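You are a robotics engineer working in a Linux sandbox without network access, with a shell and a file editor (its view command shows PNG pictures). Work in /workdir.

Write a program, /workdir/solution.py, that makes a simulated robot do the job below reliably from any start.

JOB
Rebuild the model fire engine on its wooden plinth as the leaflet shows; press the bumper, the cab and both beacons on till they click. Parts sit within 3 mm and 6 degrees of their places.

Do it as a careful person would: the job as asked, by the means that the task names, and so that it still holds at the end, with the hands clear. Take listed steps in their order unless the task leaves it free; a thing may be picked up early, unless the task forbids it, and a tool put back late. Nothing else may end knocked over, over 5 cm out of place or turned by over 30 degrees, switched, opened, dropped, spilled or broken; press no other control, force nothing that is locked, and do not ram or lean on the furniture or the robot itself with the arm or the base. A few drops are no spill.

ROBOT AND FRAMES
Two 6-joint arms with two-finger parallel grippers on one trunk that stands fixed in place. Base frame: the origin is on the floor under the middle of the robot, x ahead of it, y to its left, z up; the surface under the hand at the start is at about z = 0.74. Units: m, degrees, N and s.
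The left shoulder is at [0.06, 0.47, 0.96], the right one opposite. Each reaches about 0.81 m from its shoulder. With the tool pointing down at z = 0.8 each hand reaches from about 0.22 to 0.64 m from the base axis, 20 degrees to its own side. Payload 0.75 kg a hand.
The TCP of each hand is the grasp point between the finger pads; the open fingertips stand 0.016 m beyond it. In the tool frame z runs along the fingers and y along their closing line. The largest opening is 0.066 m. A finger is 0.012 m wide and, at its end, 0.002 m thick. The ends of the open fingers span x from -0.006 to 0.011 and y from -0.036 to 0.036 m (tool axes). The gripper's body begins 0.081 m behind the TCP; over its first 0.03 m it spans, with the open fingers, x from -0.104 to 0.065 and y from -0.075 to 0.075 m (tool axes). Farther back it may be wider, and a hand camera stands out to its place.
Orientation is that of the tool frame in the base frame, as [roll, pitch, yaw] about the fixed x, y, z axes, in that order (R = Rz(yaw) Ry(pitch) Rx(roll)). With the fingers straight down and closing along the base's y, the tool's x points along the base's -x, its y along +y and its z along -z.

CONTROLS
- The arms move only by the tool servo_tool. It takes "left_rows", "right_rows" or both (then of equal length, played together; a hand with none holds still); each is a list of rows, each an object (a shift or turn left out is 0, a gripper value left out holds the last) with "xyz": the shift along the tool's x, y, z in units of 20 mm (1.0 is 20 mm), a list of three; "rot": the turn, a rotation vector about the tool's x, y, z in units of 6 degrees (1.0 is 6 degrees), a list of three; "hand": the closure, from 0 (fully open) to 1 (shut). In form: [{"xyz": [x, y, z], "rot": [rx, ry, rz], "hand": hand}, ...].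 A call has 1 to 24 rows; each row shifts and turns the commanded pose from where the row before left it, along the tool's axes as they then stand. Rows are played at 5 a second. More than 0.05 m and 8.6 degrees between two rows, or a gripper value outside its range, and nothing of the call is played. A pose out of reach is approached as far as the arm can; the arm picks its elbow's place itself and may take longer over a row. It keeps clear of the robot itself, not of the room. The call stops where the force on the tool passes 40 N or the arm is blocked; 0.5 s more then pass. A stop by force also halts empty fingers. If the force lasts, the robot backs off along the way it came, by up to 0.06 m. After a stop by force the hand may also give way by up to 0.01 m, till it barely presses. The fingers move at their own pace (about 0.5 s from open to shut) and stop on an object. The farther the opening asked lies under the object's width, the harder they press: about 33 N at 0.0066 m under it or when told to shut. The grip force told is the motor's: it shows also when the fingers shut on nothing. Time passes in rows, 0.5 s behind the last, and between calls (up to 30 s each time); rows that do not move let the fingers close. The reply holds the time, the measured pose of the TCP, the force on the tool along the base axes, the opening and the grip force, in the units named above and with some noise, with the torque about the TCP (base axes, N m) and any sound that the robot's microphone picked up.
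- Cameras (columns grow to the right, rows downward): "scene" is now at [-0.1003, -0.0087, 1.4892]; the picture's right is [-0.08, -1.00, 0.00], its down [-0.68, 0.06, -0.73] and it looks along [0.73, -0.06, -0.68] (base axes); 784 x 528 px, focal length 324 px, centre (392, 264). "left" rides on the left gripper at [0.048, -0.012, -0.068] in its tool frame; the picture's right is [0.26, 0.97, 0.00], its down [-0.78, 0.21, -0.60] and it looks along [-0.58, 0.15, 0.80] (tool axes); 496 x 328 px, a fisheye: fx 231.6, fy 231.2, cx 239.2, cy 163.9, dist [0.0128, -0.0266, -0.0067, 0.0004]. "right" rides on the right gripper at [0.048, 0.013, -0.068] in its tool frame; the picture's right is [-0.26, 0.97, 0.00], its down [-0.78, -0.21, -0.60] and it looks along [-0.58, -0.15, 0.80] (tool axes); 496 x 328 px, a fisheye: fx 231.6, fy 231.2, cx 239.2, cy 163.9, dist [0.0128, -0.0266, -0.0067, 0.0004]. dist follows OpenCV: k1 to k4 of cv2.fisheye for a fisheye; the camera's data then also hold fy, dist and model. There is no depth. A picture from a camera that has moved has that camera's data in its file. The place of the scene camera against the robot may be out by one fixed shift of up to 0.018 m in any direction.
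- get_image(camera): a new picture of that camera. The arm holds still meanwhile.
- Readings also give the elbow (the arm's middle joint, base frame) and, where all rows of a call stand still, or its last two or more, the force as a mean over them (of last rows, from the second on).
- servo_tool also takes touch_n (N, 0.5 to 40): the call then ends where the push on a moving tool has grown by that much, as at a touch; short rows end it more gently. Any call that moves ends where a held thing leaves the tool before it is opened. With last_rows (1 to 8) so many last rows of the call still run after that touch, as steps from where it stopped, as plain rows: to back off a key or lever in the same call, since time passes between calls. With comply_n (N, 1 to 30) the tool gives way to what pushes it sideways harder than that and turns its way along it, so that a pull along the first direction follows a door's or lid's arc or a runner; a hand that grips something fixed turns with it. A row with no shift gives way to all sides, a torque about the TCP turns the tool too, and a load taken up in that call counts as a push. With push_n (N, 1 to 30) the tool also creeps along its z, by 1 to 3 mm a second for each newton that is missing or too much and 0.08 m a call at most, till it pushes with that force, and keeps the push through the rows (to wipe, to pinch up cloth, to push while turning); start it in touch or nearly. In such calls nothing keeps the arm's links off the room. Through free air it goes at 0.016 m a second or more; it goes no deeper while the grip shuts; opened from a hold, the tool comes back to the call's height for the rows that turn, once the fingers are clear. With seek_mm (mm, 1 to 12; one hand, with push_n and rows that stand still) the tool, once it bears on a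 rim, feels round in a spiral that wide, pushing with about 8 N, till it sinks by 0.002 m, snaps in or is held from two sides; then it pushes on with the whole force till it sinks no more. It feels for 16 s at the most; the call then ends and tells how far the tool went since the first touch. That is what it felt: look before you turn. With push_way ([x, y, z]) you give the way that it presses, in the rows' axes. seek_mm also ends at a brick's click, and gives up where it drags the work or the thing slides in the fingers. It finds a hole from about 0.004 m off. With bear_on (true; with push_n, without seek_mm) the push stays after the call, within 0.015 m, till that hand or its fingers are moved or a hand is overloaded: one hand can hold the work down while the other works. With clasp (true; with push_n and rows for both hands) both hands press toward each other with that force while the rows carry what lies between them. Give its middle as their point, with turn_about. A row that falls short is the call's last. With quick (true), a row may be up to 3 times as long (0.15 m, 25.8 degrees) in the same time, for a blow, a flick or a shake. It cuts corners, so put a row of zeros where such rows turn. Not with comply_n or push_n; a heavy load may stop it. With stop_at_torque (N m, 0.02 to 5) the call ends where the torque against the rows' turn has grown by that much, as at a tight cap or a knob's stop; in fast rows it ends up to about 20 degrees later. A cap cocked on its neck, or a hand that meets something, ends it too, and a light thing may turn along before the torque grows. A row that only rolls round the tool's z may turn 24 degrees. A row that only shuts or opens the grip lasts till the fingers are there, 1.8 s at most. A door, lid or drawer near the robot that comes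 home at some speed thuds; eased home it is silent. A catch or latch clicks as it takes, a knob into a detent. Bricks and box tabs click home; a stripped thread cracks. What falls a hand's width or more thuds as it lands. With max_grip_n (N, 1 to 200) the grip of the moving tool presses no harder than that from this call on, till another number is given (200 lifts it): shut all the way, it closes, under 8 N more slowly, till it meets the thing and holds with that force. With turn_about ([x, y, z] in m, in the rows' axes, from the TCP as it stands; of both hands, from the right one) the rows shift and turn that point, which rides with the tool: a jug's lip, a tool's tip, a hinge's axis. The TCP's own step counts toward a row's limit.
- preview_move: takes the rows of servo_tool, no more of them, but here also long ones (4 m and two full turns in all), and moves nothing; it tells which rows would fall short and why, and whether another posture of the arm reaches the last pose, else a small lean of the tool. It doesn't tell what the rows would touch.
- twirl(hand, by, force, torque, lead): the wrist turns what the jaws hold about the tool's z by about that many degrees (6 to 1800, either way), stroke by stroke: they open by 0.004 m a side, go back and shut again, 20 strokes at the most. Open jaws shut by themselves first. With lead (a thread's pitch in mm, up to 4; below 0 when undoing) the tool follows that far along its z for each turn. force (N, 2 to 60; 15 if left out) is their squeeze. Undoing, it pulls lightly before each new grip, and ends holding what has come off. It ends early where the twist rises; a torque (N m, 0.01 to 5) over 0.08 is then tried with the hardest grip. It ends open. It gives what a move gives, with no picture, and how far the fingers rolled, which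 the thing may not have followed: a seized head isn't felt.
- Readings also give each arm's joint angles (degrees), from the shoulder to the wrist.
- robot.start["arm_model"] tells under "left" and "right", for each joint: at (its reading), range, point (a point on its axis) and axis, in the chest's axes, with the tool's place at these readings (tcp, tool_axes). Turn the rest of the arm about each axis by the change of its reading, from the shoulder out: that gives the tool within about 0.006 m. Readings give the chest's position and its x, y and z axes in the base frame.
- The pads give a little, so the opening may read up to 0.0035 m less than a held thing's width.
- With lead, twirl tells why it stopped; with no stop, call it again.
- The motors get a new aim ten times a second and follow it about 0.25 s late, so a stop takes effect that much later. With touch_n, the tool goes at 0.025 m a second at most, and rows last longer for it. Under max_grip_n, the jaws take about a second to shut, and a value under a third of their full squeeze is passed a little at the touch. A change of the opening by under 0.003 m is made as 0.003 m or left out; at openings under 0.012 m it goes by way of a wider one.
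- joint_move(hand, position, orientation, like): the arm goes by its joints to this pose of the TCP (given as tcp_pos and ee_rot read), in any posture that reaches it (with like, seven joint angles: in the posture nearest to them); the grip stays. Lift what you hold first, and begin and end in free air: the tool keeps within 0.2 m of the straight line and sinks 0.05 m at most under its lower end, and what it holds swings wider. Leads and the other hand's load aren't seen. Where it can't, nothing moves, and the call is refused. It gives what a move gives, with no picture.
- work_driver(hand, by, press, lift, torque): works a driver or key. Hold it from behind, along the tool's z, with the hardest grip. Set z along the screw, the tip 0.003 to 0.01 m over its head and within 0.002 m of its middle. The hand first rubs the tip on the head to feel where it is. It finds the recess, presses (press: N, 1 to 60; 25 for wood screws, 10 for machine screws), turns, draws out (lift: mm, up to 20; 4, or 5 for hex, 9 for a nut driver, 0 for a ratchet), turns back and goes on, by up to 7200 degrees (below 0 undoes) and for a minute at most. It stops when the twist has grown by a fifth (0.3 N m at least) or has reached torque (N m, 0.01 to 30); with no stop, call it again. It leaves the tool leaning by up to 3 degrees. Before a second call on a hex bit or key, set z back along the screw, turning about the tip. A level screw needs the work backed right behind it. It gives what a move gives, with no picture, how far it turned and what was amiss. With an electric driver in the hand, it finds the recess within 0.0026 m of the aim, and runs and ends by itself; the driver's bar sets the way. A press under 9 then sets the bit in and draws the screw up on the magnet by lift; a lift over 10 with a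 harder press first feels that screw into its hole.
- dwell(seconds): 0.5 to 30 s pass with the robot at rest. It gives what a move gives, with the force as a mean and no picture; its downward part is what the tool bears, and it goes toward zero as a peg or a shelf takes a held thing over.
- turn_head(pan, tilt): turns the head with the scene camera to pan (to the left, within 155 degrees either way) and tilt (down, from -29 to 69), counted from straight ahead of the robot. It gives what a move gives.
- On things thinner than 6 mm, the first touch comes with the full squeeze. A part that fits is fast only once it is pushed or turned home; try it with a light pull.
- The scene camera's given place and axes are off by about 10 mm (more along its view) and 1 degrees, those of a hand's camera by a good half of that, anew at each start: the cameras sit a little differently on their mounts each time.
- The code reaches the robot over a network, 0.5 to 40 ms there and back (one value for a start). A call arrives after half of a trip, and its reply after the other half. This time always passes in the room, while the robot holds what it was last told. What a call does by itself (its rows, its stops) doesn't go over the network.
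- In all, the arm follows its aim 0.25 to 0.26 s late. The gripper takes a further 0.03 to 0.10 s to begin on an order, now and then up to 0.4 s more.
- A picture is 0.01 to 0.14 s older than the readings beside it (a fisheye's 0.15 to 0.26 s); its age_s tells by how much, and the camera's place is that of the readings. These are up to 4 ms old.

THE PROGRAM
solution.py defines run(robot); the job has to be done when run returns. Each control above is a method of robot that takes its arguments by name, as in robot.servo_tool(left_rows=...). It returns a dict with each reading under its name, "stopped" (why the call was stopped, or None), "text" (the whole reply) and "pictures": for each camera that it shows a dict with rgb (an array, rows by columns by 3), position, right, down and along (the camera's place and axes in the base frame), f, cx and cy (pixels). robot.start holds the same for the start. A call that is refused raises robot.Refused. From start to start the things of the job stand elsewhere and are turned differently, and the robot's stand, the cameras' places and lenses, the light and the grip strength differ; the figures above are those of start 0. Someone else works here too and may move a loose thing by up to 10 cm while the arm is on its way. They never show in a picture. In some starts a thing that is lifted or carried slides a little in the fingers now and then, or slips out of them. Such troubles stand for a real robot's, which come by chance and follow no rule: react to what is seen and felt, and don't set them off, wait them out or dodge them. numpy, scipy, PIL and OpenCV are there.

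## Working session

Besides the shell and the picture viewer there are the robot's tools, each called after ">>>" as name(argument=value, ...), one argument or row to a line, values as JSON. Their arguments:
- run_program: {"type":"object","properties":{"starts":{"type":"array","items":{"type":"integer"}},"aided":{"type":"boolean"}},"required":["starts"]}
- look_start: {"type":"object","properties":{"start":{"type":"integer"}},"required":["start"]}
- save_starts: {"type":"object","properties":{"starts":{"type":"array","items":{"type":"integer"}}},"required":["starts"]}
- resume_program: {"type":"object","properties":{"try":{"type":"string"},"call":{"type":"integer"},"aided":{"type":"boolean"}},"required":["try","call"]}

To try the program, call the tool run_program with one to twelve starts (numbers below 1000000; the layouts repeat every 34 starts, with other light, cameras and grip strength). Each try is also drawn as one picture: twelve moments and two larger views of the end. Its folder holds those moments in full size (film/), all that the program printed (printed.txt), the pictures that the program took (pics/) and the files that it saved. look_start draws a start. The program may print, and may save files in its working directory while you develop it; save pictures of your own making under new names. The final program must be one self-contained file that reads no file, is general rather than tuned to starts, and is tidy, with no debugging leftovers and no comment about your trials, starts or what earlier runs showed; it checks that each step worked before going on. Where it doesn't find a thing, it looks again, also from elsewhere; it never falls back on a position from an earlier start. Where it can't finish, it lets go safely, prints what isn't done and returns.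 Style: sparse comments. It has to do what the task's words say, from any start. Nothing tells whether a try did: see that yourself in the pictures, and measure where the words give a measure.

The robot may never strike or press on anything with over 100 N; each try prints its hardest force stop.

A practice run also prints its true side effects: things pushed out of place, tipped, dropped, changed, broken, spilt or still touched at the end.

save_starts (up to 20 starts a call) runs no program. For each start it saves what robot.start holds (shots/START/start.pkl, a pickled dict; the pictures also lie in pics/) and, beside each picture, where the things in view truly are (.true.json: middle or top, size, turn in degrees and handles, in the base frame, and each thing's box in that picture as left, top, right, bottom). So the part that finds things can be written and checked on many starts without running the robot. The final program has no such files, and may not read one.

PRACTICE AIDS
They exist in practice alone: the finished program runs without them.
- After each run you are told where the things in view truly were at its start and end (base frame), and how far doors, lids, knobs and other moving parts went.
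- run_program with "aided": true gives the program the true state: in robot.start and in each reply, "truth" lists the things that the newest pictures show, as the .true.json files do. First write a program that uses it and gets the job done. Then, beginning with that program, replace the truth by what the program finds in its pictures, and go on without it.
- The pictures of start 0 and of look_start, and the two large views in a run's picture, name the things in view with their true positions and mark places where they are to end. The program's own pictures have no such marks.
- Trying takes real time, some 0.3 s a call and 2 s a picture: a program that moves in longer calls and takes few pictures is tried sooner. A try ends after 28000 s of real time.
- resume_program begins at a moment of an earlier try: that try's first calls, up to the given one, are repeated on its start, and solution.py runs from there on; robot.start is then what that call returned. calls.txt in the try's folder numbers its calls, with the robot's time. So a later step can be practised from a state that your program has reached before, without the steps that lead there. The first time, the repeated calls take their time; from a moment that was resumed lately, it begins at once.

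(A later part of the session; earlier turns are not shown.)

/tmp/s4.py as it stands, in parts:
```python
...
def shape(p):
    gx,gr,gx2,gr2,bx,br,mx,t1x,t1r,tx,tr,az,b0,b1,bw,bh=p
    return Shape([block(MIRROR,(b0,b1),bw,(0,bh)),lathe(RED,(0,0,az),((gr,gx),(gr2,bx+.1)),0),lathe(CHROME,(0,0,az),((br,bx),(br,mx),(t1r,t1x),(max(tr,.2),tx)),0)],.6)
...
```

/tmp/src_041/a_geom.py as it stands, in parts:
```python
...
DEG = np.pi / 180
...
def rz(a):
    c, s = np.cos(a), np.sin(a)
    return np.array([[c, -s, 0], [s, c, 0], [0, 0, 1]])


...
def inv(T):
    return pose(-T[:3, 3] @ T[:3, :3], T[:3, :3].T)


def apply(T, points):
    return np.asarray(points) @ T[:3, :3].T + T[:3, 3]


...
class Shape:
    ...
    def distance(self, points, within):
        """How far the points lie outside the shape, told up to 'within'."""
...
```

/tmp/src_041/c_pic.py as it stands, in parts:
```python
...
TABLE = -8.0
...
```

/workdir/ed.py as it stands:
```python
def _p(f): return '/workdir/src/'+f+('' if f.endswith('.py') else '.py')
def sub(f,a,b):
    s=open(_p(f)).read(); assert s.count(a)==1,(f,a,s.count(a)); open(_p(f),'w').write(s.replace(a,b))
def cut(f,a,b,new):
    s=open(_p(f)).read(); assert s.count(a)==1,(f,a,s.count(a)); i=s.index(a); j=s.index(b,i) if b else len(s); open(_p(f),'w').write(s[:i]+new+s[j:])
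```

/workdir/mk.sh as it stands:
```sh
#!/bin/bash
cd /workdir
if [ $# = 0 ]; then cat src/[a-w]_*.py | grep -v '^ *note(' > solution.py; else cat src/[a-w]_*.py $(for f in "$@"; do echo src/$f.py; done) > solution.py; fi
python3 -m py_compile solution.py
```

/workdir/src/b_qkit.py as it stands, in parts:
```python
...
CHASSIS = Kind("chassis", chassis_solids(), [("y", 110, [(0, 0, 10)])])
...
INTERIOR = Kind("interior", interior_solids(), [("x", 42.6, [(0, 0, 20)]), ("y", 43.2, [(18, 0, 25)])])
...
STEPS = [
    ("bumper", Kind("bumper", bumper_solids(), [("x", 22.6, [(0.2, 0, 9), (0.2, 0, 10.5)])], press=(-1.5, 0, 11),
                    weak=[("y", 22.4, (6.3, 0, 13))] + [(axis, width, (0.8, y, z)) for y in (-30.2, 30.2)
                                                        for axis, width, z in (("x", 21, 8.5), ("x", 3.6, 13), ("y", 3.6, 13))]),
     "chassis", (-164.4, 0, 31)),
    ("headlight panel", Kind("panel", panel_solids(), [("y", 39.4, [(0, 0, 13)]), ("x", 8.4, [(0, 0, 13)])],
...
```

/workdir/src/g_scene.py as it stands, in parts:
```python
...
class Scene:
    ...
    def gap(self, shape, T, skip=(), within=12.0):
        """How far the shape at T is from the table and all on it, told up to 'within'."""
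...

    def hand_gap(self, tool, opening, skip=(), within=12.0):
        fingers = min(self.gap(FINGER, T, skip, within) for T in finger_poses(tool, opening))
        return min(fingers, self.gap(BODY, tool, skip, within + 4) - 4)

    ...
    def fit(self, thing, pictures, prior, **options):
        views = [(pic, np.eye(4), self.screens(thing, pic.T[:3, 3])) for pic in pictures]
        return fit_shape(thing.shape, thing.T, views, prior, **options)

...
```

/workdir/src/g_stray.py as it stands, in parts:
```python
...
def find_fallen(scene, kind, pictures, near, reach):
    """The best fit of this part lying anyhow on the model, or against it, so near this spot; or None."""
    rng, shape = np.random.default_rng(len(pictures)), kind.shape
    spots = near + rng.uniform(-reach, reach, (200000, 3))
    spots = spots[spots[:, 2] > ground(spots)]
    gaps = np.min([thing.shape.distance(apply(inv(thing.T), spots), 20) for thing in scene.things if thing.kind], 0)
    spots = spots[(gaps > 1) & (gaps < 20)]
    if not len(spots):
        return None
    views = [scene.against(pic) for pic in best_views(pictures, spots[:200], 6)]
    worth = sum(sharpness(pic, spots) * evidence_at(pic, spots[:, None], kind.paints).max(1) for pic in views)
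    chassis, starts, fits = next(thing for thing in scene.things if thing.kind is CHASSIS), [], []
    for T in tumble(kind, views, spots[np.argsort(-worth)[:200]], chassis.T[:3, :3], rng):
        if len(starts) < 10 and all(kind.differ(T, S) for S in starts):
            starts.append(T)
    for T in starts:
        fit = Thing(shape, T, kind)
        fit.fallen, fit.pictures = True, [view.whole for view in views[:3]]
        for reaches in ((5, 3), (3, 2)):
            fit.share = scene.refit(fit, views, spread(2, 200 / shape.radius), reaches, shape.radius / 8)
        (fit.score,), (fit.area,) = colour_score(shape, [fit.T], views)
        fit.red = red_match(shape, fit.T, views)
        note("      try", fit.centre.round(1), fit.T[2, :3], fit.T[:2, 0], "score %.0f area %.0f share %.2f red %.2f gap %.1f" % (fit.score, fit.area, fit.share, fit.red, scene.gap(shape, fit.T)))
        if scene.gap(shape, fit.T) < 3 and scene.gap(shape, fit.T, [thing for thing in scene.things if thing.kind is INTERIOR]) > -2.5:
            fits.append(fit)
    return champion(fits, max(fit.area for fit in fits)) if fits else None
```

```bash
cd /workdir && cat src/b_prim.py src/b_qkit.py
```

```text
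# The kit. Every part has its origin under its middle, with -x toward the engine's front.

RED, AMBER, YELLOW, BRASS, CHROME, GREY, WHITE, CREAM, BLACK, SEAT, WOOD, GLASS, MAT, TOP = range(14)
MIRROR = -2  # polished chrome, which looks like whatever it reflects


def shining(paints, normals, rays, up):
    """The paints as they look along these rays: a mirror is bright where it shows the room above."""
    bounce = rays - 2 * (rays * normals).sum(-1, keepdims=True) * normals
    return np.where((paints == MIRROR) & ((bounce * up).sum(-1) > 0), CHROME, paints)


def block(paint, x, y, z, *top):
    """A box; a single number stands for a span to both sides."""
    x, y, z = ((-v, v) if np.isscalar(v) else v for v in (x, y, z))
    return (paint, np.array(list(itertools.product(x, y, z)), float), *top)


def prism(paint, half, z, *top):
    """An upright prism over an outline that is mirrored in y."""
    return (paint, np.array([(x, s * y, h) for x, y in half for s in (-1, 1) for h in z], float), *top)


def lathe(paint, at, rings, axis=2, sides=16):
    """A round solid from (radius, distance along the axis) pairs."""
    a = (np.arange(sides) + 0.5) * 2 * np.pi / sides
    points = np.vstack([np.c_[r * np.cos(a), r * np.sin(a), np.full(sides, h)] for r, h in rings])
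    return paint, np.roll(points, axis + 1, axis=1) + at


def pin(x, y, z, r=2.5, h=7.3):
    return lathe(CREAM, (x, y, z), ((r, 0), (r, h - 2.3), (r - 1.2, h)), sides=12)


def peg(x, y, z, half, h):
    return block(CREAM, (x - half, x + half), (y - half, y + half), (z - 1, z + h))


def hole(x, y, r=2.7):
    return lathe(BLACK, (x, y, 0), ((r, -0.05), (r, 0.5)), sides=8)


def sides(*solids):
    """These solids and their mirror images in y."""
    return [(paint, points * [1, s, 1], *top) for paint, points, *top in solids for s in (1, -1)]


def ends(*solids):
    """These solids and their mirror images in x."""
    return [(paint, points * [s, 1, 1], *top) for paint, points, *top in solids for s in (1, -1)]


def chassis_solids():
    plinth = np.vstack([block(WOOD, 196, 55.3, (0, 16.3))[1], block(WOOD, 193.8, 53.1, (16.3, 18.4))[1]])
    mudguard = np.array([(-106 + 20.4 * np.cos(a), y, 36 + 20.4 * np.sin(a))
                         for a in np.linspace(0.1, np.pi - 0.1, 12) for y in (30.3, 39)])
    pins = [(-163.5, 14, 31), (-118.2, 12, 36), (-82, 16, 36), (-57, 9, 48.2), (-26, 9, 64), (8, 28, 64), (72, 28, 64)]
    return [(WOOD, plinth), block(RED, (-40.3, 171), 38.8, (35.5, 64), GREY), block(GREY, (-72, -39), 28, (32, 48.2)),
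            block(BLACK, (-150, -71), 28, (32, 36)), block(BLACK, (-172.5, -152.5), 24, (27, 31)),
            block(GREY, (170, 182.4), 36.5, (34, 36)), peg(130.2, 0, 64, 4.65, 7.8),
            *sides((RED, mudguard), lathe(BLACK, (128, 0, 36), ((17.5, 28), (17.5, 39.4)), 1, 24),
                   lathe(BLACK, (-106, 0, 36), ((17.5, 30.4), (17.5, 39.1)), 1, 24), *(pin(*p) for p in pins))]


def bumper_solids():
    return [prism(MIRROR, ((-11.1, 0.01), (-8.3, 38.1), (11.5, 38.1)), (0, 10.9)),
            block(CREAM, (-5.6, 0.9), 21, (10, 11.1)), peg(0.7, -30.2, 10.9, 1.8, 5.7), *sides(hole(0.9, 14)),
            *(pin(x, y, 10.9, 2.1, 6.4) for x, y in ((6.3, 9.1), (6.3, -9.1), (0.8, 30.2)))]


def panel_solids():
    return [block(RED, 4.1, 19.7, (0, 19.7), CHROME), block(CHROME, (-4.4, -3), 5, (3.9, 16.4)),
            *sides(block(CHROME, (-4.6, -3), (6.9, 19.5), (8.2, 15.6)), hole(0, 9.1, 2.3))]


def siren_solids():
    return [block(MIRROR, (-5.2, 6.4), 5.8, (0, 7)), lathe(RED, (0, 0, 13.3), ((4, -7.5), (5, -6)), 0),
            lathe(MIRROR, (0, 0, 13.3), ((5.7, -6.1), (5.7, -0.6), (3.3, 6.3), (0.6, 8)), 0), hole(0.6, 0, 2.3)]


def bell_solids():
    return [lathe(BRASS, (0, 0, 0), rings) for rings in (((6.4, 0), (6.4, 1.9), (5.4, 4.3)),
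            ((5.4, 3.3), (5.4, 9.8), (4, 13.4)), ((1.5, 12.4), (1.5, 16.7)))]


def interior_solids():
    wheel = apply(pose((-10.7, -11.1, 26.2), ry(0.8)), lathe(CREAM, (0, 0, 0), ((6.2, -0.6), (6.2, 0.6)))[1])
    return [block(BLACK, (-21.5, -16.2), 20.6, (0, 24.4)), block(BLACK, (-21.4, -4), 20.5, (0, 3.9)),
            block(SEAT, (-5.1, 18.2), 21.8, (0, 12.5)), block(SEAT, (15.2, 21.1), 21.6, (11.5, 33.6)), (CREAM, wheel)]


def cab_solids():
    def ring(front, z):
        half = [(front + 8 - 8 * np.cos(a), 20.7 + 8 * np.sin(a)) for a in np.linspace(0, np.pi / 2, 4)]
        return [(x, s * y, z) for x, y in half + [(36.6, 28.7)] for s in (1, -1)]

    screen = np.array([(x + d, y, z) for x, z in ((-37.1, 28), (-34.4, 50)) for d in (-0.1, 1) for y in (-21, 21)])
    return [(RED, np.array(ring(-37.5, 0) + ring(-37.5, 24.7) + ring(-34, 53.7))), (GLASS, screen),
            block(GLASS, (-27.5, -4.7), 28.8, (28, 50)), block(GLASS, (1.1, 24.5), 28.8, (28, 50)),
            block(GLASS, (35, 36.7), 17.5, (32.4, 46.9)), *sides(pin(-9.8, 16.1, 53.7, 2.3, 6.7))]


def beacon_solids():
    return [lathe(AMBER, (0, 0, 0), ((5.6, 3.5), (5.6, 10.3), (4.5, 12.6), (2.7, 13.9))),
            lathe(CHROME, (0, 0, 0), ((5.9, 0), (5.9, 3.5)))]


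def cradle_solids():
    return [block(RED, 5.9, 15.8, (0, 25.6)), *sides(block(RED, 5.9, (8.7, 15.8), (0, 37.9)), hole(0, 9))]


def cover_solids():
    return [block(GREY, 12.9, 16, (0, 25.9)), *sides(hole(0, 9)),
            *(block(BLACK, 8.9, 16.1, (z - 0.8, z + 0.8)) for z in (8.5, 14.2, 19.9))]


def ladder_solids():
    return [*sides(block(YELLOW, 51.8, (5.4, 7.5), (8.8, 14))), *ends(block(RED, (26.5, 37.5), 6.5, (0, 7.3))),
            *(block(YELLOW, (8.1 * k - 0.8, 8.1 * k + 0.8), 5.9, (10.3, 11.9)) for k in range(-6, 7))]


def locker_solids():
    return [block(GREY, 45.1, 7.9, (0, 13.8)), *ends(block(BLACK, (19.6, 24.8), 8, (7.5, 10.8)), hole(32, 0))]


def turret_solids():
    return [lathe(GREY, (0, 0, 0), ((24, 0), (24, 7.3)), sides=32), block(RED, 10.6, 10.6, (6, 25.6)),
            pin(0, 0, 25.6, 3.1, 7.6)]


def main_boom_solids():
    return [block(WHITE, 97.2, 7.9, (0, 13.7)), lathe(RED, (85.3, 0, 6.5), ((5.6, -8.3), (5.6, 8.3)), 1),
            block(BLACK, (-59.3, 67.2), 8, (1.3, 12.6)), pin(-85.6, 0, 13.7), pin(45.2, 0, 13.7), hole(85.1, 0, 3.3)]


def basket_boom_solids():
    return [block(WHITE, (-114, 84.7), 6.9, (0, 11.8)), block(WHITE, (84, 114.8), 10.9, (0, 2.8)),
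            peg(100.9, 0, 2.8, 3.2, 6.8), lathe(BLACK, (-106.2, 0, 5.8), ((5.2, -7.3), (5.2, 7.3)), 1),
            block(BLACK, (-88, 74.8), 7, (1.5, 10.7)), hole(-102.3, 0), hole(28.5, 0)]


def basket_solids():
    walls = [block(RED, 11.8, 17.9, (0, 9))]
    for paint, z in ((RED, (0, 24.5)), (WHITE, (24.5, 26))):
        walls += ends(block(paint, (10.1, 11.9), 18, z)) + sides(block(paint, 11.9, (16.2, 18), z))
    return walls


ROUND = 24
PAD = np.array([3.9, 0, 13.5])
FAN = np.array([pose(R=ry(a) @ rz(b)) @ pose(-PAD) for a in np.arange(0, 360, 7.5) * DEG for b in (0, np.pi)])


def fan(at, axis):
    """The tool poses, from all round, whose jaws close on this point along this axis."""
    y, x = np.eye(3)["xy".index(axis)], np.eye(3)["yx".index(axis)]
    return pose(at, np.stack([x, y, np.cross(x, y)], 1)) @ FAN


def upper_side(T):
    """The axis of a thing at T that points up most nearly."""
    return np.sign(T[2, :3]) * np.eye(3)[np.abs(T[2, :3]).argmax()]


class Kind:
    """A sort of part. Each grip is (closing axis, width, points where the fingertips may meet).

    'mouths' are the heights over its seat at which it has to find its way over other parts and onto its pins,
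    and 'play' is how far it may be off there. 'press' is where to press it till it clicks, 'tail' where to hold it down
    so that it can't tip, and 'weak' lists grips that are only good for fetching it.
    """

    def __init__(self, name, solids, grips, symmetry=1, mouths=(7.3,), play=1.3, press=None, tail=None,
                 mistakes=(), weak=()):
        self.name, self.shape, self.mouths, self.play = name, Shape(solids), mouths, play
        self.press, self.tail, self.mistakes = press, tail, mistakes
        self.spins = np.array([pose(R=rz(2 * np.pi * k / symmetry)) for k in range(symmetry)])
        paints = np.concatenate(self.shape.paints)
        self.round, self.paints = symmetry == ROUND, np.unique(np.where(paints == MIRROR, CHROME, paints))
        faces = [np.eye(3), rx(np.pi), ry(np.pi / 2), rx(np.pi / 2), rx(-np.pi / 2), ry(-np.pi / 2)]
        self.rests = [R for R in faces[:{1: 6, 2: 4}.get(symmetry, 3)]
                      if np.abs(R[2]) @ self.shape.size < 3.5 * (np.abs(R[:2]) @ self.shape.size).min()]
        self.grips, self.weak = [(axis, width, at) for axis, width, points in grips for at in points], weak
        grasps = [(T, width, rank) for rank, (axis, width, at) in enumerate(self.grips) for T in fan(at, axis)]
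        self.grasps, self.widths, self.ranks = (np.array(column) for column in zip(*grasps))

    def grips_lying(self, up):
        """The grips that there are when 'up' (in the part's axes) points up, as (closing line, width, point, cost)."""
        grips = [(np.eye(3)["xy".index(axis)], width, np.array(at), cost)
                 for some, cost in ((self.grips, 0), (self.weak, 2)) for axis, width, at in some]
        if up[2] > 0:
            return grips
        size, top = self.shape.size, self.shape.middle @ up + max(self.shape.size @ np.abs(up) / 2 - 6, 0)
        grips += [(line, line @ size, self.shape.middle + share * size * np.cross(line, up), 1.5 + 6 * abs(share))
                  for line in np.eye(3) for share in (0, -0.15, 0.15, -0.3, 0.3) if line @ size < 62]
        return [(line, width, at + up * (top + 1.5 - at @ up), cost) for line, width, at, cost in grips if line @ up == 0]

    def slanted(self, up, phase=None):
        """Grasps on a part with this side up, with their widths and how poor they are. Each phase gives other slants."""
        spun, grasps = self.round and up[2] > 0, []
        shift = ((phase or 0) * np.sqrt([2, 3, 5]) + 0.5) % 1 - 0.5
        rolls, yaws = 8 * (np.arange(-3, 4) + shift[0]), 12 * ((np.arange(15) if spun else np.arange(-3, 4)) + shift[1])
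        slants = [(0, 0)] if phase is None else itertools.product(rolls, yaws)
        for (roll, yaw), (face, width, at, cost), drop in itertools.product(slants, self.grips_lying(up), (-1.5, 0, 1.5, 3)):
            askew, face = (0, rz(yaw * DEG) @ face) if spun else (yaw, face)
            frame = np.stack([np.cross(face, up), face, up], 1) @ rz(askew * DEG) @ rx(roll * DEG) @ ry(7.5 * shift[2] * DEG)
            line, point, reach = frame[:, 1], at - up * drop, 0.9 * width + 4
            depths, _, normals = zip(*(self.shape.cast(point - way * reach, way[None]) for way in (line, -line)))
            (a, b), facing = np.ravel(depths), np.abs(np.vstack(normals) @ np.c_[line, face])
            if (facing > [0.75, 0.85]).all() and 2 * reach - a - b > 0.8 * width:
                point, width = point + line * (a - b) / 2, 2 * reach - a - b
            elif max(abs(roll), abs(askew)) > 13:
                continue
            elif cost:
                cost += 3
            cost += (roll / 12) ** 2 + (askew / 18) ** 2 + 0.1 * abs(drop) + 6 * (width < 5)
            grasps.append((pose(point, frame) @ FAN, width + 0.2 * abs(askew), cost))
        fans, widths, costs = zip(*grasps)
        return np.concatenate(fans), np.repeat(widths, len(FAN)), np.repeat(costs, len(FAN))

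    def turnings(self, up):
        """Ways to let go of a part that lay with this side up, as (what is up after, what is up in the hand, cost)."""
        ways = [(up, up, 60.0)]
        for goal in (R[2].round() for R in self.rests if up[2] < 1 and R[2, 2] > -0.5 and abs(R[2] @ up) < 0.5):
            brink = np.arctan2(np.abs(up) @ self.shape.size, np.abs(goal) @ self.shape.size)
            ways += [(goal, np.cos(tilt) * goal + np.sin(tilt) * up, 20 * (goal[2] < 1) + 12 * (tilt / brink) ** 3)
                     for tilt in np.arange(brink - 3 * DEG, -2 * DEG, -3 * DEG)]
        return ways

    def aligned(self, A, B):
        """Of the poses that the part's symmetry makes equal to A, the one that is turned most like B."""
        return min(A @ self.spins, key=lambda T: np.linalg.norm(offset(T, B)[3:]))

    def differ(self, A, B):
        """Whether two poses are more than a small error apart."""
        return np.linalg.norm(offset(self.aligned(A, B), B)[3:]) > 25 * DEG or np.linalg.norm(apply(A - B, self.shape.middle)) > 5


CHASSIS = Kind("chassis", chassis_solids(), [("y", 110, [(0, 0, 10)])])
CHASSIS.rests = CHASSIS.rests[:1]
BEACON = Kind("beacon", beacon_solids(), [("y", 11.4, [(0, 0, 6.5), (0, 0, 8.5)])], ROUND, [6.7], press=(0, 0, 13.9))
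INTERIOR = Kind("interior", interior_solids(), [("x", 42.6, [(0, 0, 20)]), ("y", 43.2, [(18, 0, 25)])])

# What goes where, in the leaflet's order: name, kind, the thing that carries it, its seat on that.
STEPS = [
    ("bumper", Kind("bumper", bumper_solids(), [("x", 22.6, [(0.2, 0, 9), (0.2, 0, 10.5)])], press=(-1.5, 0, 11),
                    weak=[("y", 22.4, (6.3, 0, 13))] + [(axis, width, (0.8, y, z)) for y in (-30.2, 30.2)
                                                        for axis, width, z in (("x", 21, 8.5), ("x", 3.6, 13), ("y", 3.6, 13))]),
     "chassis", (-164.4, 0, 31)),
    ("headlight panel", Kind("panel", panel_solids(), [("y", 39.4, [(0, 0, 13)]), ("x", 8.4, [(0, 0, 13)])],
                             mouths=[6.4], mistakes=[pose(R=rz(np.pi))]),
     "bumper", (6.3, 0, 10.9)),
    ("siren", Kind("siren", siren_solids(), [("y", 11.6, [(-1, 0, 12), (-2.5, 0, 14)]), ("x", 15, [(0.6, 0, 11)])],
                   mouths=[5.7], play=0.7, mistakes=[pose(R=rz(k * np.pi / 4)) for k in range(1, 8)]), "bumper", (0.1, -30.2, 10.9)),
    ("bell", Kind("bell", bell_solids(), [("y", 11.6, [(0, 0, 9)])], ROUND, [6.4]),
     "bumper", (0.8, 30.2, 10.9)),
    ("interior", INTERIOR, "chassis", (-121.7, 0, 36)),
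    ("cab", Kind("cab", cab_solids(), [("y", 57.4, [(5, 0, 40), (5, 0, 46)])], press=(0, 0, 53.7), mouths=[34, 7.3]),
     "chassis", (-113, 0, 36)),
    ("left beacon", BEACON, "cab", (-9.8, -16.1, 53.7)),
    ("right beacon", BEACON, "cab", (-9.8, 16.1, 53.7)),
    ("engine cover", Kind("cover", cover_solids(), [("y", 32, [(0, 0, 17), (0, 0, 22)]), ("x", 25.8, [(0, 0, 17)])], 2),
     "chassis", (-57, 0, 48.2)),
    ("cradle", Kind("cradle", cradle_solids(), [("y", 31.6, [(0, 0, 24), (0, 0, 31)]), ("x", 11.8, [(0, 0, 18)])], 2),
     "chassis", (-26, 0, 64)),
    ("ladder", Kind("ladder", ladder_solids(), [("y", 15, [(0, 0, 9), (15, 0, 9), (-15, 0, 9)])], 2,
                    mistakes=[pose((8.1, 0, 0)), pose((-8.1, 0, 0))], weak=[("y", 15, (x, 0, 10.5)) for x in (-40, -25, 25, 40)]),
     "chassis", (40, 28, 64)),
    ("locker", Kind("locker", locker_solids(), [("y", 15.8, [(0, 0, 7.5), (12, 0, 9), (-12, 0, 9)])], 2,
                    weak=[("y", 15.8, (x, 0, 9)) for x in (-36, 36)]),
     "chassis", (40, -28, 64)),
    ("turret", Kind("turret", turret_solids(), [("y", 21.2, [(0, 0, 16), (0, 0, 20)])], 4, [7.8], play=0.7,
                    mistakes=[pose(R=rz(k * np.pi / 6)) for k in (1, 2)]),
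     "chassis", (130.2, 0, 64)),
    ("main boom", Kind("main boom", main_boom_solids(), [("y", 15.8, [(0, 0, 7), (20, 0, 8), (-20, 0, 8)])], mouths=[12.3, 7.6],
                       weak=[("y", 15.8, (x, 0, 8)) for x in (-60, 60)]),
     "chassis", (45.1, 0, 89.6)),
    ("basket boom", Kind("basket boom", basket_boom_solids(), [("y", 13.8, [(-20, 0, 6.5), (0, 0, 7.5), (-40, 0, 7.5)])],
                         tail=(-80, 0, 11.8), weak=[("y", 13.8, (x, 0, 7.5)) for x in (-75, 50)]),
     "main boom", (16.7, 0, 14.6)),
    ("basket", Kind("basket", basket_solids(), [("y", 36, [(0, 0, 15), (0, 0, 20)]), ("x", 23.8, [(0, 0, 17)])], 2, [6.8], play=0.7),
     "basket boom", (100.9, 0, 2.8)),
]
PARTS = [kind for _, kind, *_ in STEPS]

# The leaflet's stand, the wall beside the table, and the robot's own foot (in the base frame).
SHEET = np.array([137, 211, 269.0])
EASEL = Shape([(WHITE, np.array([(x, s * SHEET[1], z) for x, z in ((0, 0), SHEET[::2], (176, 0)) for s in (1, -1)]))], 4)
WALL = Shape([block(WHITE, (-500, 700), (-650, -555), (-8, 600))], 8)
HEADROOM = Shape([block(WHITE, 190, 55, (-150, 35))], 8)  # over the model's top, for whatever has fallen onto it
FOOT = Shape([block(BLACK, (-200, 182), 620, (700, 836))], 8)

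# The gripper in its tool frame; a finger's y counts outward from its pad.
FINGER = Shape([
    (BLACK, np.array([(x, y, 16) for x in (-1.1, 8.9) for y in (0, 1.7)]
                     + [(x, y, -36) for x in (-19.6, 18.9) for y in (5, 25)])),
    (BLACK, np.array([(x, y, z) for x, z in ((18.9, -36), (31, -45), (36, -54), (36, -75), (-33, -75), (-19.6, -36))
                      for y in (5 - 0.09 * (z + 36), 27)]))])
FINGERTIP = Shape(FINGER.solids[:1])
BODY = Shape([(BLACK, np.vstack([block(BLACK, 19, 75, (-90, -80))[1], block(BLACK, (-26, 29), 75, (-104, -96))[1]])),
              block(BLACK, (-104, -20), 24, (-175, -84)), block(BLACK, (20, 66), 26, (-100, -64)),
              block(BLACK, 40, 40, (-240, -100))], 4)


def finger_poses(tool, opening):
    return [tool @ pose((0, s * opening / 2, 0), np.diag([1, s, 1])) for s in (1, -1)]
```

```bash
cd /workdir && cat src/a_geom.py | sed -n 95,225p; cat sv.py
```

```text
    """Information matrix of a pose that is known to these mm and degrees."""
    return np.diag(np.r_[np.ones(3) * shift, np.ones(3) * angle * DEG] ** -2.0)


def thinned(n, most):
    return np.unique(np.linspace(0, n - 1, min(n, most)).astype(int))


class Shape:
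    """A union of convex solids, each given as (paint, corner points[, paint of its top])."""

    def __init__(self, solids, step=1.0):
        self.solids = solids
        self.planes, self.paints, edges = [], [], []
        for number, (paint, points, *top) in enumerate(solids):
            hull = ConvexHull(points)
            eq = hull.equations
            same = (np.abs(eq[:, None] - eq[None]).max(2) < 1e-5).argmax(1)
            planes = eq[np.unique(same)]
            self.planes.append(planes)
            self.paints.append(np.where(planes[:, 2] > 0.7, top[0] if top else paint, paint))
            for i, j in itertools.product(range(len(eq)), range(3)):
                k = hull.neighbors[i, j]
                if i < k and same[i] != same[k]:
                    a, b = np.delete(hull.simplices[i], j)
                    edges.append((number, a, b, eq[i, :3], eq[k, :3]))
        self.low = np.array([s[1].min(0) for s in solids])
        self.high = np.array([s[1].max(0) for s in solids])
        corners = np.vstack([s[1] for s in solids])
        self.corners = corners[ConvexHull(corners).vertices]
        self.middle = (self.low.min(0) + self.high.max(0)) / 2
        self.size = self.high.max(0) - self.low.min(0)
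        self.radius = np.linalg.norm(self.corners - self.middle, axis=1).max()
        self.sample_edges(edges, step)
        sharp = self.edges[(self.edges[:, 6:9] * self.edges[:, 9:12]).sum(1) < 0.6, :3]
        self.probes = np.vstack([corners, sharp[::2]])
        self.aspects = {}

    def sample_edges(self, edges, step):
        rows = []
        for number, a, b, n1, n2 in edges:
            p, q = self.solids[number][1][[a, b]]
            length = np.linalg.norm(q - p)
            count = int(np.ceil(length / step - 0.2))
            rows += [np.r_[p + (q - p) * t, (q - p) / length, n1, n2, length / count, number, a, b, t]
                     for t in (np.arange(count) + 0.5) / max(count, 1)]
        rows = np.array(rows)
        p, n1, n2 = rows[:, :3], rows[:, 6:9], rows[:, 9:12]
        own = np.array([s[0] for s in self.solids])[rows[:, 13].astype(int)]
        keep = self.paint_at(p + 0.02 * (n1 + n2)) == -1
        first, second = self.paint_at(p + 0.02 * (n1 - n2)), self.paint_at(p + 0.02 * (n2 - n1))
        keep &= (first != own) & (second != own)
        self.edges = rows[keep]

    def paint_at(self, points):
        paint = np.full(len(points), -1)
        for solid, planes, low, high in zip(self.solids, self.planes, self.low, self.high):
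            i = np.flatnonzero(((points > low) & (points < high)).all(1))
            paint[i[(points[i] @ planes[:, :3].T + planes[:, 3] < 0).all(1)]] = solid[0]
        return paint

    def distance(self, points, within):
        """How far the points lie outside the shape, told up to 'within'."""
        best = np.full(len(points), float(within))
        near = np.flatnonzero((np.abs(points - self.middle) < self.size / 2 + within).all(1))
        for planes, low, high in zip(self.planes, self.low, self.high) if len(near) else ():
            p = points[near]
            box = np.maximum(low - p, p - high)
            i = np.flatnonzero(box.max(1) < within)
            if len(i):
                gap = (p[i] @ planes[:, :3].T + planes[:, 3]).max(1)
                gap = np.where(gap > 0, np.maximum(gap, np.linalg.norm(np.maximum(box[i], 0), axis=1)), gap)
                best[near[i]] = np.minimum(best[near[i]], gap)
        return best

    def cast(self, eye, rays):
        """Depth, paint and normal where unit rays from the eye first meet the shape."""
        depth, paint, normal = np.full(len(rays), np.inf), np.full(len(rays), -1), np.zeros((len(rays), 3))
        to = (self.low + self.high) / 2 - eye
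        slack = (to ** 2).sum(1) - ((self.high - self.low) ** 2).sum(1) / 4
        near = (rays @ to.T >= np.sqrt(np.maximum(slack, 0))) | (slack < 0)
        for k in np.flatnonzero(near.any(0)):
            i, planes = np.flatnonzero(near[:, k]), self.planes[k]
            slope = rays[i] @ planes[:, :3].T + 1e-12
            t = -(planes[:, :3] @ eye + planes[:, 3]) / slope
            entry = np.where(slope < 0, t, -np.inf)
            face, first = entry.argmax(1), entry.max(1)
            hit = (first > 0) & (first < np.where(slope > 0, t, np.inf).min(1)) & (first < depth[i])
            i, face = i[hit], face[hit]
            depth[i], paint[i], normal[i] = first[hit], self.paints[k][face], planes[face, :3]
        return depth, paint, normal

    def hides(self, eye, points):
        d = points - eye
        length = np.linalg.norm(d, axis=1)
        return self.cast(eye, d / length[:, None])[0] < length - 0.3

    def surface(self, toward, count):
        """Even samples of the surface that shows from this direction: points, paints, normals, the area of each."""
        long = np.eye(3)[np.argmax(self.size * np.sqrt(1.001 - toward ** 2))]
        axes = unit(np.array([np.cross(toward, long), np.cross(np.cross(toward, long), toward)]))
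        eye = self.middle + toward * 8 * self.radius
        half = 1.1 * np.abs((self.corners - self.middle) @ axes.T).max(0)
        n = np.arange(int(1.5 * count))
        spots = np.c_[n * 0.618034 % 1, (n + 0.5) / len(n)] * 2 - 1
        rays = unit(self.middle + spots * half @ axes - eye)
        depth, paint, normal = self.cast(eye, rays)
        hit = paint != -1
        return eye + rays[hit] * depth[hit, None], paint[hit], normal[hit], 4 * half.prod() / len(n)

    def aspect(self, T, eye, count):
        """Samples of the shape at T whose look from about there is known: points, paints, the area of each."""
        key = (*np.rint(4 * unit((eye - T[:3, 3]) @ T[:3, :3] - self.middle)), *np.rint(T[2, :3]), count)
        if key not in self.aspects:
            toward = unit(np.array(key[:3]))
            points, paints, normals, each = self.surface(toward, count)
            paints = shining(paints, normals, -toward, T[2, :3])
            self.aspects[key] = points[paints >= 0], paints[paints >= 0], each
        return self.aspects[key]

    def outline(self, eye, most):
        """The edge samples that show from the eye, and whether each lies on a contour."""
        e = self.edges
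        sight = unit(eye - e[:, :3])
        a, b = (sight * e[:, 6:9]).sum(1), (sight * e[:, 9:12]).sum(1)
        contour = a * b < 0
        crease = ((e[:, 6:9] * e[:, 9:12]).sum(1) < 0.6) & (np.minimum(a, b) > 0)
        i = np.flatnonzero(contour | crease)
        i = i[thinned(len(i), 2 * most)]
        i = i[~self.hides(eye, e[i, :3] + 0.05 * (e[i, 6:9] + e[i, 9:12]))]
        return e[i], contour[i]
# salvage offline: sv.py run kind x y z reach n n n ... ; shows evidence and the fit
from dev import *
import dev
from mfit import wire
if os.environ.get('V'): dev.note=print
r=Run(sys.argv[1].replace('_','_start')); kind=KINDS[sys.argv[2]]; near=np.array(sys.argv[3:6],float); ns=list(map(int,sys.argv[7:]))
sc=scene_at(r,ns[0]); pics=appraised(r,ns)
t=time.time(); th=find_fallen(sc,kind,pics,near,float(sys.argv[6])); print('%.1fs'%(time.time()-t))
if th: print(th.centre,th.T[2,:3],'merit %.2f lead %.2f share %.2f score %.0f area %.0f'%(th.merit,th.lead,th.share,th.score,th.area)); near=th.centre
S=int(max(30,kind.shape.radius*2.2)); rows=[]
for p in pics[-5:]:
    v=sc.against(p); u,w=np.clip(p.project(near).astype(int),0,[495,327]); k=300/(2*S)
    im=cv2.resize((255*np.clip(p.rgb/255*1.15,0,1)**.7).astype(np.uint8),None,fx=4,fy=4,interpolation=cv2.INTER_CUBIC)
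    if th: im=wire(p,kind.shape,th.T,4,im=im)
    e=np.dstack([np.clip(128+127*v.evidence[...,q],0,255)*v.free for q in (list(kind.paints)*3)[:3]]).astype(np.uint8)
    crop=lambda a,m: cv2.resize(np.pad(a,((m*S,m*S),(m*S,m*S),(0,0)))[m*w:m*(w+2*S),m*u:m*(u+2*S)],(300,300),interpolation=cv2.INTER_AREA)
    rows.append(np.vstack([crop(im,4),crop(e,1)]))
cv2.imwrite('v/a.png',np.hstack(rows)[:,:,::-1])
```

```bash
cd /workdir && cat > /tmp/e1.py <<'EOF'
from ed import *
sub('g_scene','''    def hand_gap(self''','''    def sunk(self, shape, T):
        """How deep the edges of the shape at T reach into the table or anything on it."""
        edges = apply(T, shape.probes)
        return -min(edges[:, 2].min() - TABLE, *(thing.shape.distance(apply(inv(thing.T), edges), 1).min() for thing in self.things))

    def hand_gap(self''')
sub('g_stray','scene.gap(shape, fit.T, [thing for thing in scene.things if thing.kind is INTERIOR]) > -2.5','scene.sunk(shape, fit.T) < 2.5')
sub('g_stray','gap %.1f" % (fit.score, fit.area, fit.share, fit.red, scene.gap(shape, fit.T))','gap %.1f sunk %.1f" % (fit.score, fit.area, fit.share, fit.red, scene.gap(shape, fit.T), scene.sunk(shape, fit.T))')
EOF
./py /tmp/e1.py && ./mk.sh x_log && V=1 ./py sv.py 042_201 bumper 72 164 41 45 45 46 47 48 49 50 51 52 2>&1 | cut -c1-170; V=1 ./py sv.py 041_166 cab 72 115 77 130 125 126 127 128 2>&1 | cut -c1-170
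```

```text
      try [ 72.2 163.7  41.3] [-0.01  0.    1.  ] [ 0. -1.] score 6933 area 8715 share 0.76 red 0.00 gap -5.3 sunk 0.3
9.9s
[ 72.23 163.74  41.28] [-0.01  0.    1.  ] merit 1.56 lead 1.00 share 0.76 score 6933 area 8715
      try [ 72.3 115.2  75.3] [-0.36 -0.16  0.92] [-0.09 -0.93] score 8378 area 11731 share 0.33 red 0.51 gap -25.7 sunk 4.3
      try [ 75.8 108.5  73.3] [-0.74  0.38  0.55] [ 0.4  -0.54] score 5867 area 10969 share 0.21 red 0.00 gap -24.2 sunk 4.3
      try [ 72.5 112.3  78.9] [0.18 0.24 0.95] [-0.14 -0.97] score 6852 area 11774 share 0.27 red 0.00 gap -21.3 sunk 2.4
      try [ 76.8 108.7  69.8] [-0.65  0.48  0.59] [ 0.45 -0.61] score 5780 area 10772 share 0.25 red 0.08 gap -23.0 sunk 4.7
      try [ 76.2 114.6  72.2] [-0.23  0.56  0.8 ] [ 0.27 -0.94] score 6617 area 11737 share 0.27 red 0.05 gap -25.4 sunk 4.1
      try [ 77.1 117.9  64.4] [ 0.35 -0.31  0.88] [ 0.27 -0.9 ] score 7045 area 11355 share 0.21 red 0.03 gap -23.7 sunk 3.7
      try [ 67.8 114.8  75.6] [-0.32 -0.19  0.93] [-0.06 -0.95] score 7982 area 12190 share 0.39 red 0.54 gap -26.6 sunk 4.2
      try [ 75.4 119.   59.4] [ 0.41 -0.47 -0.78] [0.1 0.9] score 6965 area 11145 share 0.22 red -0.03 gap -19.1 sunk 4.3
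      try [ 74.3 116.4  67.9] [ 0.36 -0.35  0.86] [ 0.29 -0.89] score 7210 area 11875 share 0.20 red -0.01 gap -25.9 sunk 4.1
      try [ 78.4 115.7  72.8] [ 0.49 -0.78  0.39] [-0.06 -0.87] score 6235 area 11636 share 0.24 red -0.05 gap -23.1 sunk 5.1
11.6s
[ 72.47 112.26  78.92] [0.18 0.24 0.95] merit 0.85 lead 1.00 share 0.27 score 6852 area 11774
```

View /workdir/runs/042_start204/film.png

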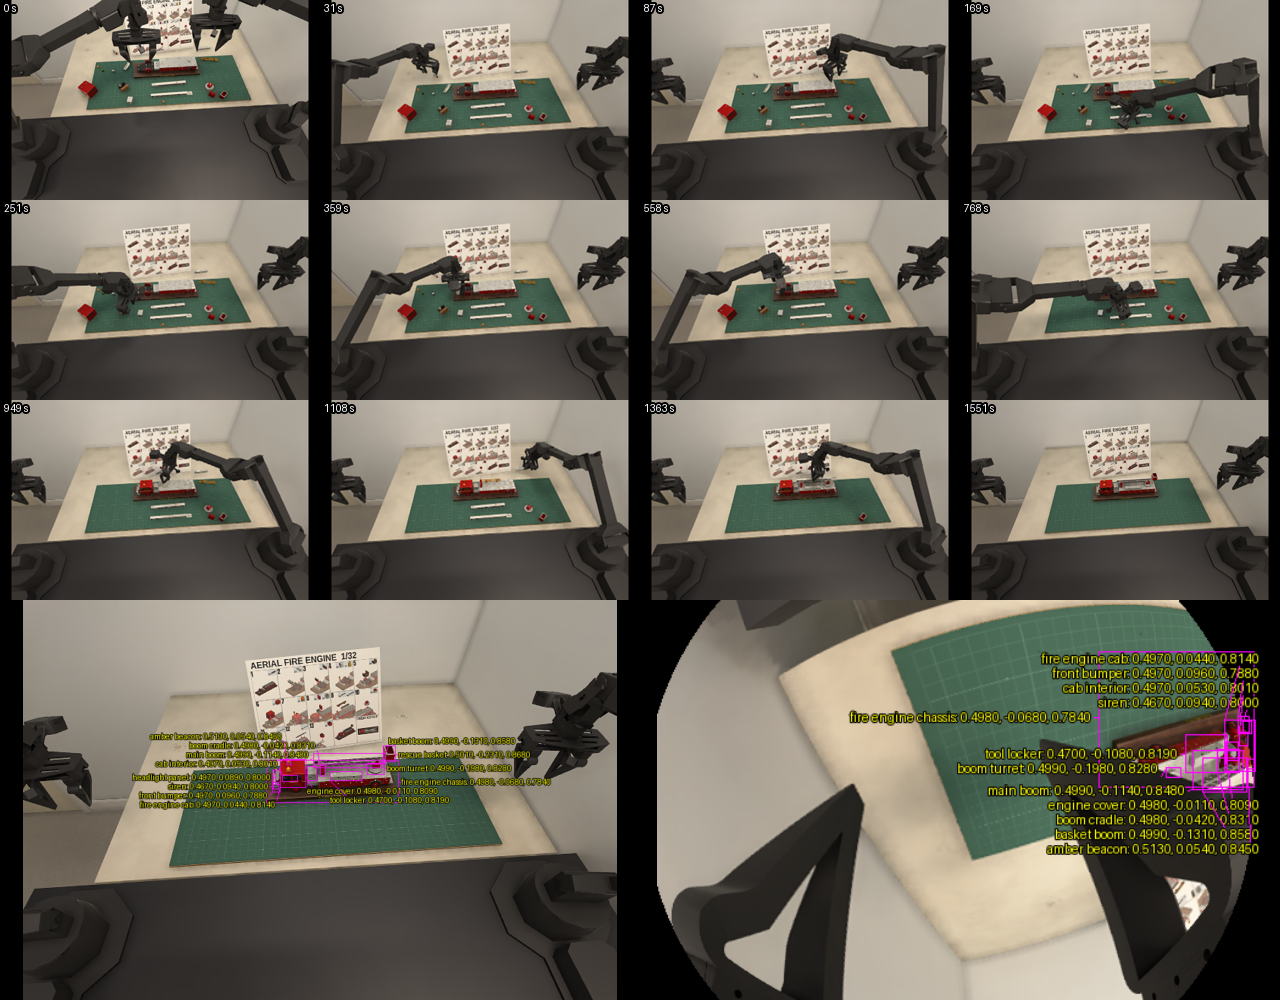

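```bash
cd /workdir && cat > /tmp/lat.py <<'EOF'
from dev import *
N={'cradle':'boom cradle','turret':'boom turret','main boom':'main boom','basket boom':'basket boom','basket':'rescue basket'}
seats={'chassis':np.zeros(3)}
for name,kind,car,at in STEPS: seats[name]=seats[car]+at
rows=[]
for d in sorted(glob.glob('runs/0[34]*/log.pkl')):
    log=pickle.load(open(d,'rb'))['log']; tr={}
    for _,_,r in log:
        for t in r.get('truth') or []: tr[t['name']]=t
    if 'rescue basket' not in tr or tr['rescue basket']['centre'][2]<0.86: continue
    c=tr['fire engine chassis']; row=[]
    for name,kind,car,at in STEPS:
        if name in N:
            t=tr[N[name]]; e=(np.array(t['centre'])-c['centre'])*1000@rz(c['yaw']*DEG)-(seats[name]+kind.shape.middle-CHASSIS.shape.middle)
            fold=360/len(kind.spins); row+= [e[0],e[1],(t['yaw']-c['yaw']+fold/2)%fold-fold/2]
    rows.append(row); print(d[5:-8],' | '.join('%4.1f %4.1f %4.1f'%tuple(row[i:i+3]) for i in range(0,15,3)))
print(tr['rescue basket'],c)
print(np.mean(rows,0).round(1),np.std(rows,0).round(1))
EOF
./py /tmp/lat.py
```

```text
031_start129 -0.0  0.0  0.0 | -0.2 -1.0  0.0 | -0.1 -0.0 -1.0 |  0.8 -1.0 -1.0 |  0.3 -3.0 -1.0
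031_start130  0.0 -0.5  0.0 | -0.2  1.3  0.0 | -0.1  0.8  0.0 |  0.8  1.1  0.0 | -0.7  1.8  0.0
031_start131  0.0  1.0 -1.0 |  0.8 -1.0  0.0 |  0.9 -0.0 -1.0 |  0.8 -0.0 -1.0 |  0.3 -1.0 -1.0
031_start132  0.0  0.0  0.0 | -0.2 -0.0  0.0 | -0.1  1.0  0.0 |  0.8  1.0  0.0 | -0.7  1.0  0.0
031_start133  0.0  0.0  0.0 | -0.2  1.0  0.0 | -0.1 -0.0  0.0 | -0.2 -0.0  1.0 | -0.7  2.0  0.0
031_start134 -0.0 -0.5  0.0 | -0.2 -0.3  0.0 | -0.1 -0.8  0.0 | -0.2 -0.1  0.0 | -0.7  1.2  0.0
032_start135  0.0  0.0  1.0 | -0.2  1.0  0.0 | -0.1 -0.0  1.0 | -0.2  1.0  1.0 | -0.7  3.0  1.0
032_start142  0.0  0.0  0.0 | -0.2 -0.0  0.0 | -0.1 -0.0  0.0 | -0.2 -0.0  0.0 |  0.3 -0.0  0.0
032_start144  0.0 -0.5  1.0 | -0.2  1.3  0.0 | -0.1  0.8  0.0 | -0.2  1.1  0.0 | -0.7  1.8  0.0
032_start146  1.0  0.0  0.0 |  0.8 -0.0  0.0 |  0.9  1.0  0.0 |  0.8  1.0  0.0 |  1.3  1.0  0.0
032_start154 -0.0 -0.5  0.0 | -0.2 -1.3  0.0 | -0.1 -0.8  0.0 | -0.2 -0.1  0.0 | -0.7 -0.8 -1.0
032_start161 -1.0  0.5  0.0 | -0.2 -0.7  0.0 | -0.1 -0.2 -1.0 | -0.2 -0.9 -1.0 | -0.6 -2.2  0.0
035_start136 -0.0 -1.0  0.0 |  0.8 -0.0  0.0 |  0.9 -0.0  0.0 |  0.8 -1.0  0.0 |  0.3 -1.0  0.0
035_start137  0.0 -0.5  0.0 | -0.2  1.3  0.0 | -0.1  0.8  0.0 | -0.2  1.1  1.0 |  0.3  1.8  1.0
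035_start139 -0.0  0.1  0.0 | -0.1  0.5  0.0 |  0.9  0.6  0.0 |  0.8  1.2  0.0 |  0.4  0.7  0.0
035_start158  0.0  0.5 -1.0 | -0.2 -1.3  0.0 | -0.1 -0.8  0.0 | -0.2 -0.1  0.0 | -0.7 -0.8 -1.0
035_start159  0.0 -0.5  0.0 | -0.2  0.3  0.0 | -0.1 -0.2  0.0 |  0.8  0.1  0.0 |  0.3 -1.2  0.0
036_start138  0.0  0.0  0.0 | -0.2 -0.0  0.0 | -0.1 -0.0  0.0 | -0.2 -0.0  0.0 | -0.7  1.0  0.0
037_start141 -0.0 -0.1  0.0 | -0.1 -0.5  0.0 | -1.1  0.5  0.0 | -1.2 -0.1  0.0 | -1.6 -0.6  0.0
037_start143  0.0  0.5  0.0 | -0.2  0.7  0.0 |  0.9  0.2  0.0 |  0.8  0.9  0.0 |  0.3  1.2  0.0
037_start173 -0.0  0.1  0.0 |  0.9  0.6  0.0 |  0.9  0.6  0.0 |  0.8  0.2  0.0 |  0.4 -0.3  0.0
037_start174  0.0 -0.5  0.0 | -0.2  0.3  0.0 |  0.9  0.8  0.0 |  0.8  0.1  0.0 |  0.3 -0.2  0.0
037_start186 -1.0  0.5  0.0 | -1.2  0.3  0.0 | -1.1  0.8  0.0 | -0.2  0.1  0.0 | -1.7  0.8  0.0
039_start151  0.0  0.5  0.0 |  0.8  0.7  0.0 |  0.9  0.2  0.0 |  0.8 -0.1  0.0 |  0.3 -0.8  0.0
039_start179  0.0  1.0  0.0 | -0.2  1.0  0.0 | -0.1  1.0  0.0 | -0.2 -0.0  0.0 | -0.7 -0.0  0.0
039_start181 -1.0 -0.5  0.0 | -0.2  1.3  0.0 | -0.1  0.8  0.0 | -0.2  1.1  0.0 | -0.7  1.8  0.0
039_start182 -1.0  0.0  0.0 | -0.2  1.0  0.0 | -0.1  1.0  0.0 | -0.2  1.0  0.0 | -0.7  1.0  0.0
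039_start183 -0.0  0.5  0.0 | -0.2  1.3  0.0 |  0.9  0.8  0.0 |  0.8  1.1  0.0 |  0.3  0.8  0.0
039_start184 -1.0 -0.5  0.0 | -0.2 -0.7  0.0 | -0.1 -0.2 -1.0 |  0.8 -0.9 -1.0 | -0.7 -1.2  0.0
040_start153 -0.0  1.0  0.0 | -0.2 -1.0 -1.0 | -0.1 -0.0  0.0 | -0.2 -0.0  0.0 | -0.7 -0.0  0.0
040_start155 -0.0 -1.0  0.0 | -0.2 -0.0  0.0 |  0.9 -1.0  0.0 |  0.8 -1.0  0.0 | -0.7 -0.0  0.0
040_start156 -0.0  0.5  0.0 |  0.8  0.3  0.0 |  0.9 -0.2  0.0 |  0.8  0.1  1.0 |  0.3  1.8  0.0
040_start157 -0.0  0.0  0.0 | -0.2  1.0  0.0 | -0.1  1.0  0.0 |  0.8  1.0  0.0 |  0.3  1.0  0.0
040_start160  0.0  1.0  0.0 | -0.2 -1.0  0.0 |  0.9 -0.0 -1.0 |  0.8 -0.0 -1.0 | -0.7 -1.0 -1.0
040_start162  0.0  0.5  0.0 | -0.2 -1.3 -1.0 | -0.1 -0.8  0.0 | -0.2 -1.1  0.0 | -0.7 -1.8 -1.0
041_start165  0.0  0.0  0.0 |  0.8 -0.0  0.0 |  0.9 -0.0  0.0 |  0.8 -0.0  0.0 |  0.3 -0.0 -1.0
042_start200  0.0  0.0  0.0 | -0.2 -0.0  0.0 |  0.9 -0.0  0.0 |  0.8 -0.0  0.0 | -0.7 -0.0  0.0
042_start202  0.0  0.5  0.0 | -0.2  0.7  0.0 | -0.1  0.2  0.0 | -0.2  0.9  1.0 | -0.6  2.2  1.0
042_start203  0.0  1.0  0.0 | -0.2 -0.0  0.0 | -0.1 -0.0  0.0 |  0.8 -0.0  0.0 |  0.3 -0.0  0.0
042_start204 -0.0  0.0  0.0 | -0.2  1.0  1.0 |  0.9  1.0  0.0 |  0.8  1.0  1.0 |  0.3  3.0  1.0
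042_start205  1.0  0.0  0.0 | -0.2 -1.0  0.0 |  0.9 -0.0  0.0 |  0.8 -1.0 -1.0 |  0.3 -2.0 -1.0
{'name': 'rescue basket', 'centre': [0.588, -0.224, 0.868], 'size': [0.024, 0.036, 0.025], 'yaw': 89.0, 'tilt': 0, 'foot_top_z': [0.855, 0.88]} {'name': 'fire engine chassis', 'centre': [0.59, -0.061, 0.784], 'size': [0.392, 0.112, 0.072], 'yaw': -90.0, 'tilt': 0, 'foot_top_z': [0.748, 0.82]}
[-0.1  0.1  0.  -0.   0.1 -0.   0.2  0.2 -0.1  0.3  0.2  0.  -0.2  0.3 -0.1] [0.4 0.5 0.3 0.4 0.8 0.3 0.6 0.6 0.4 0.5 0.7 0.5 0.6 1.4 0.5]
```

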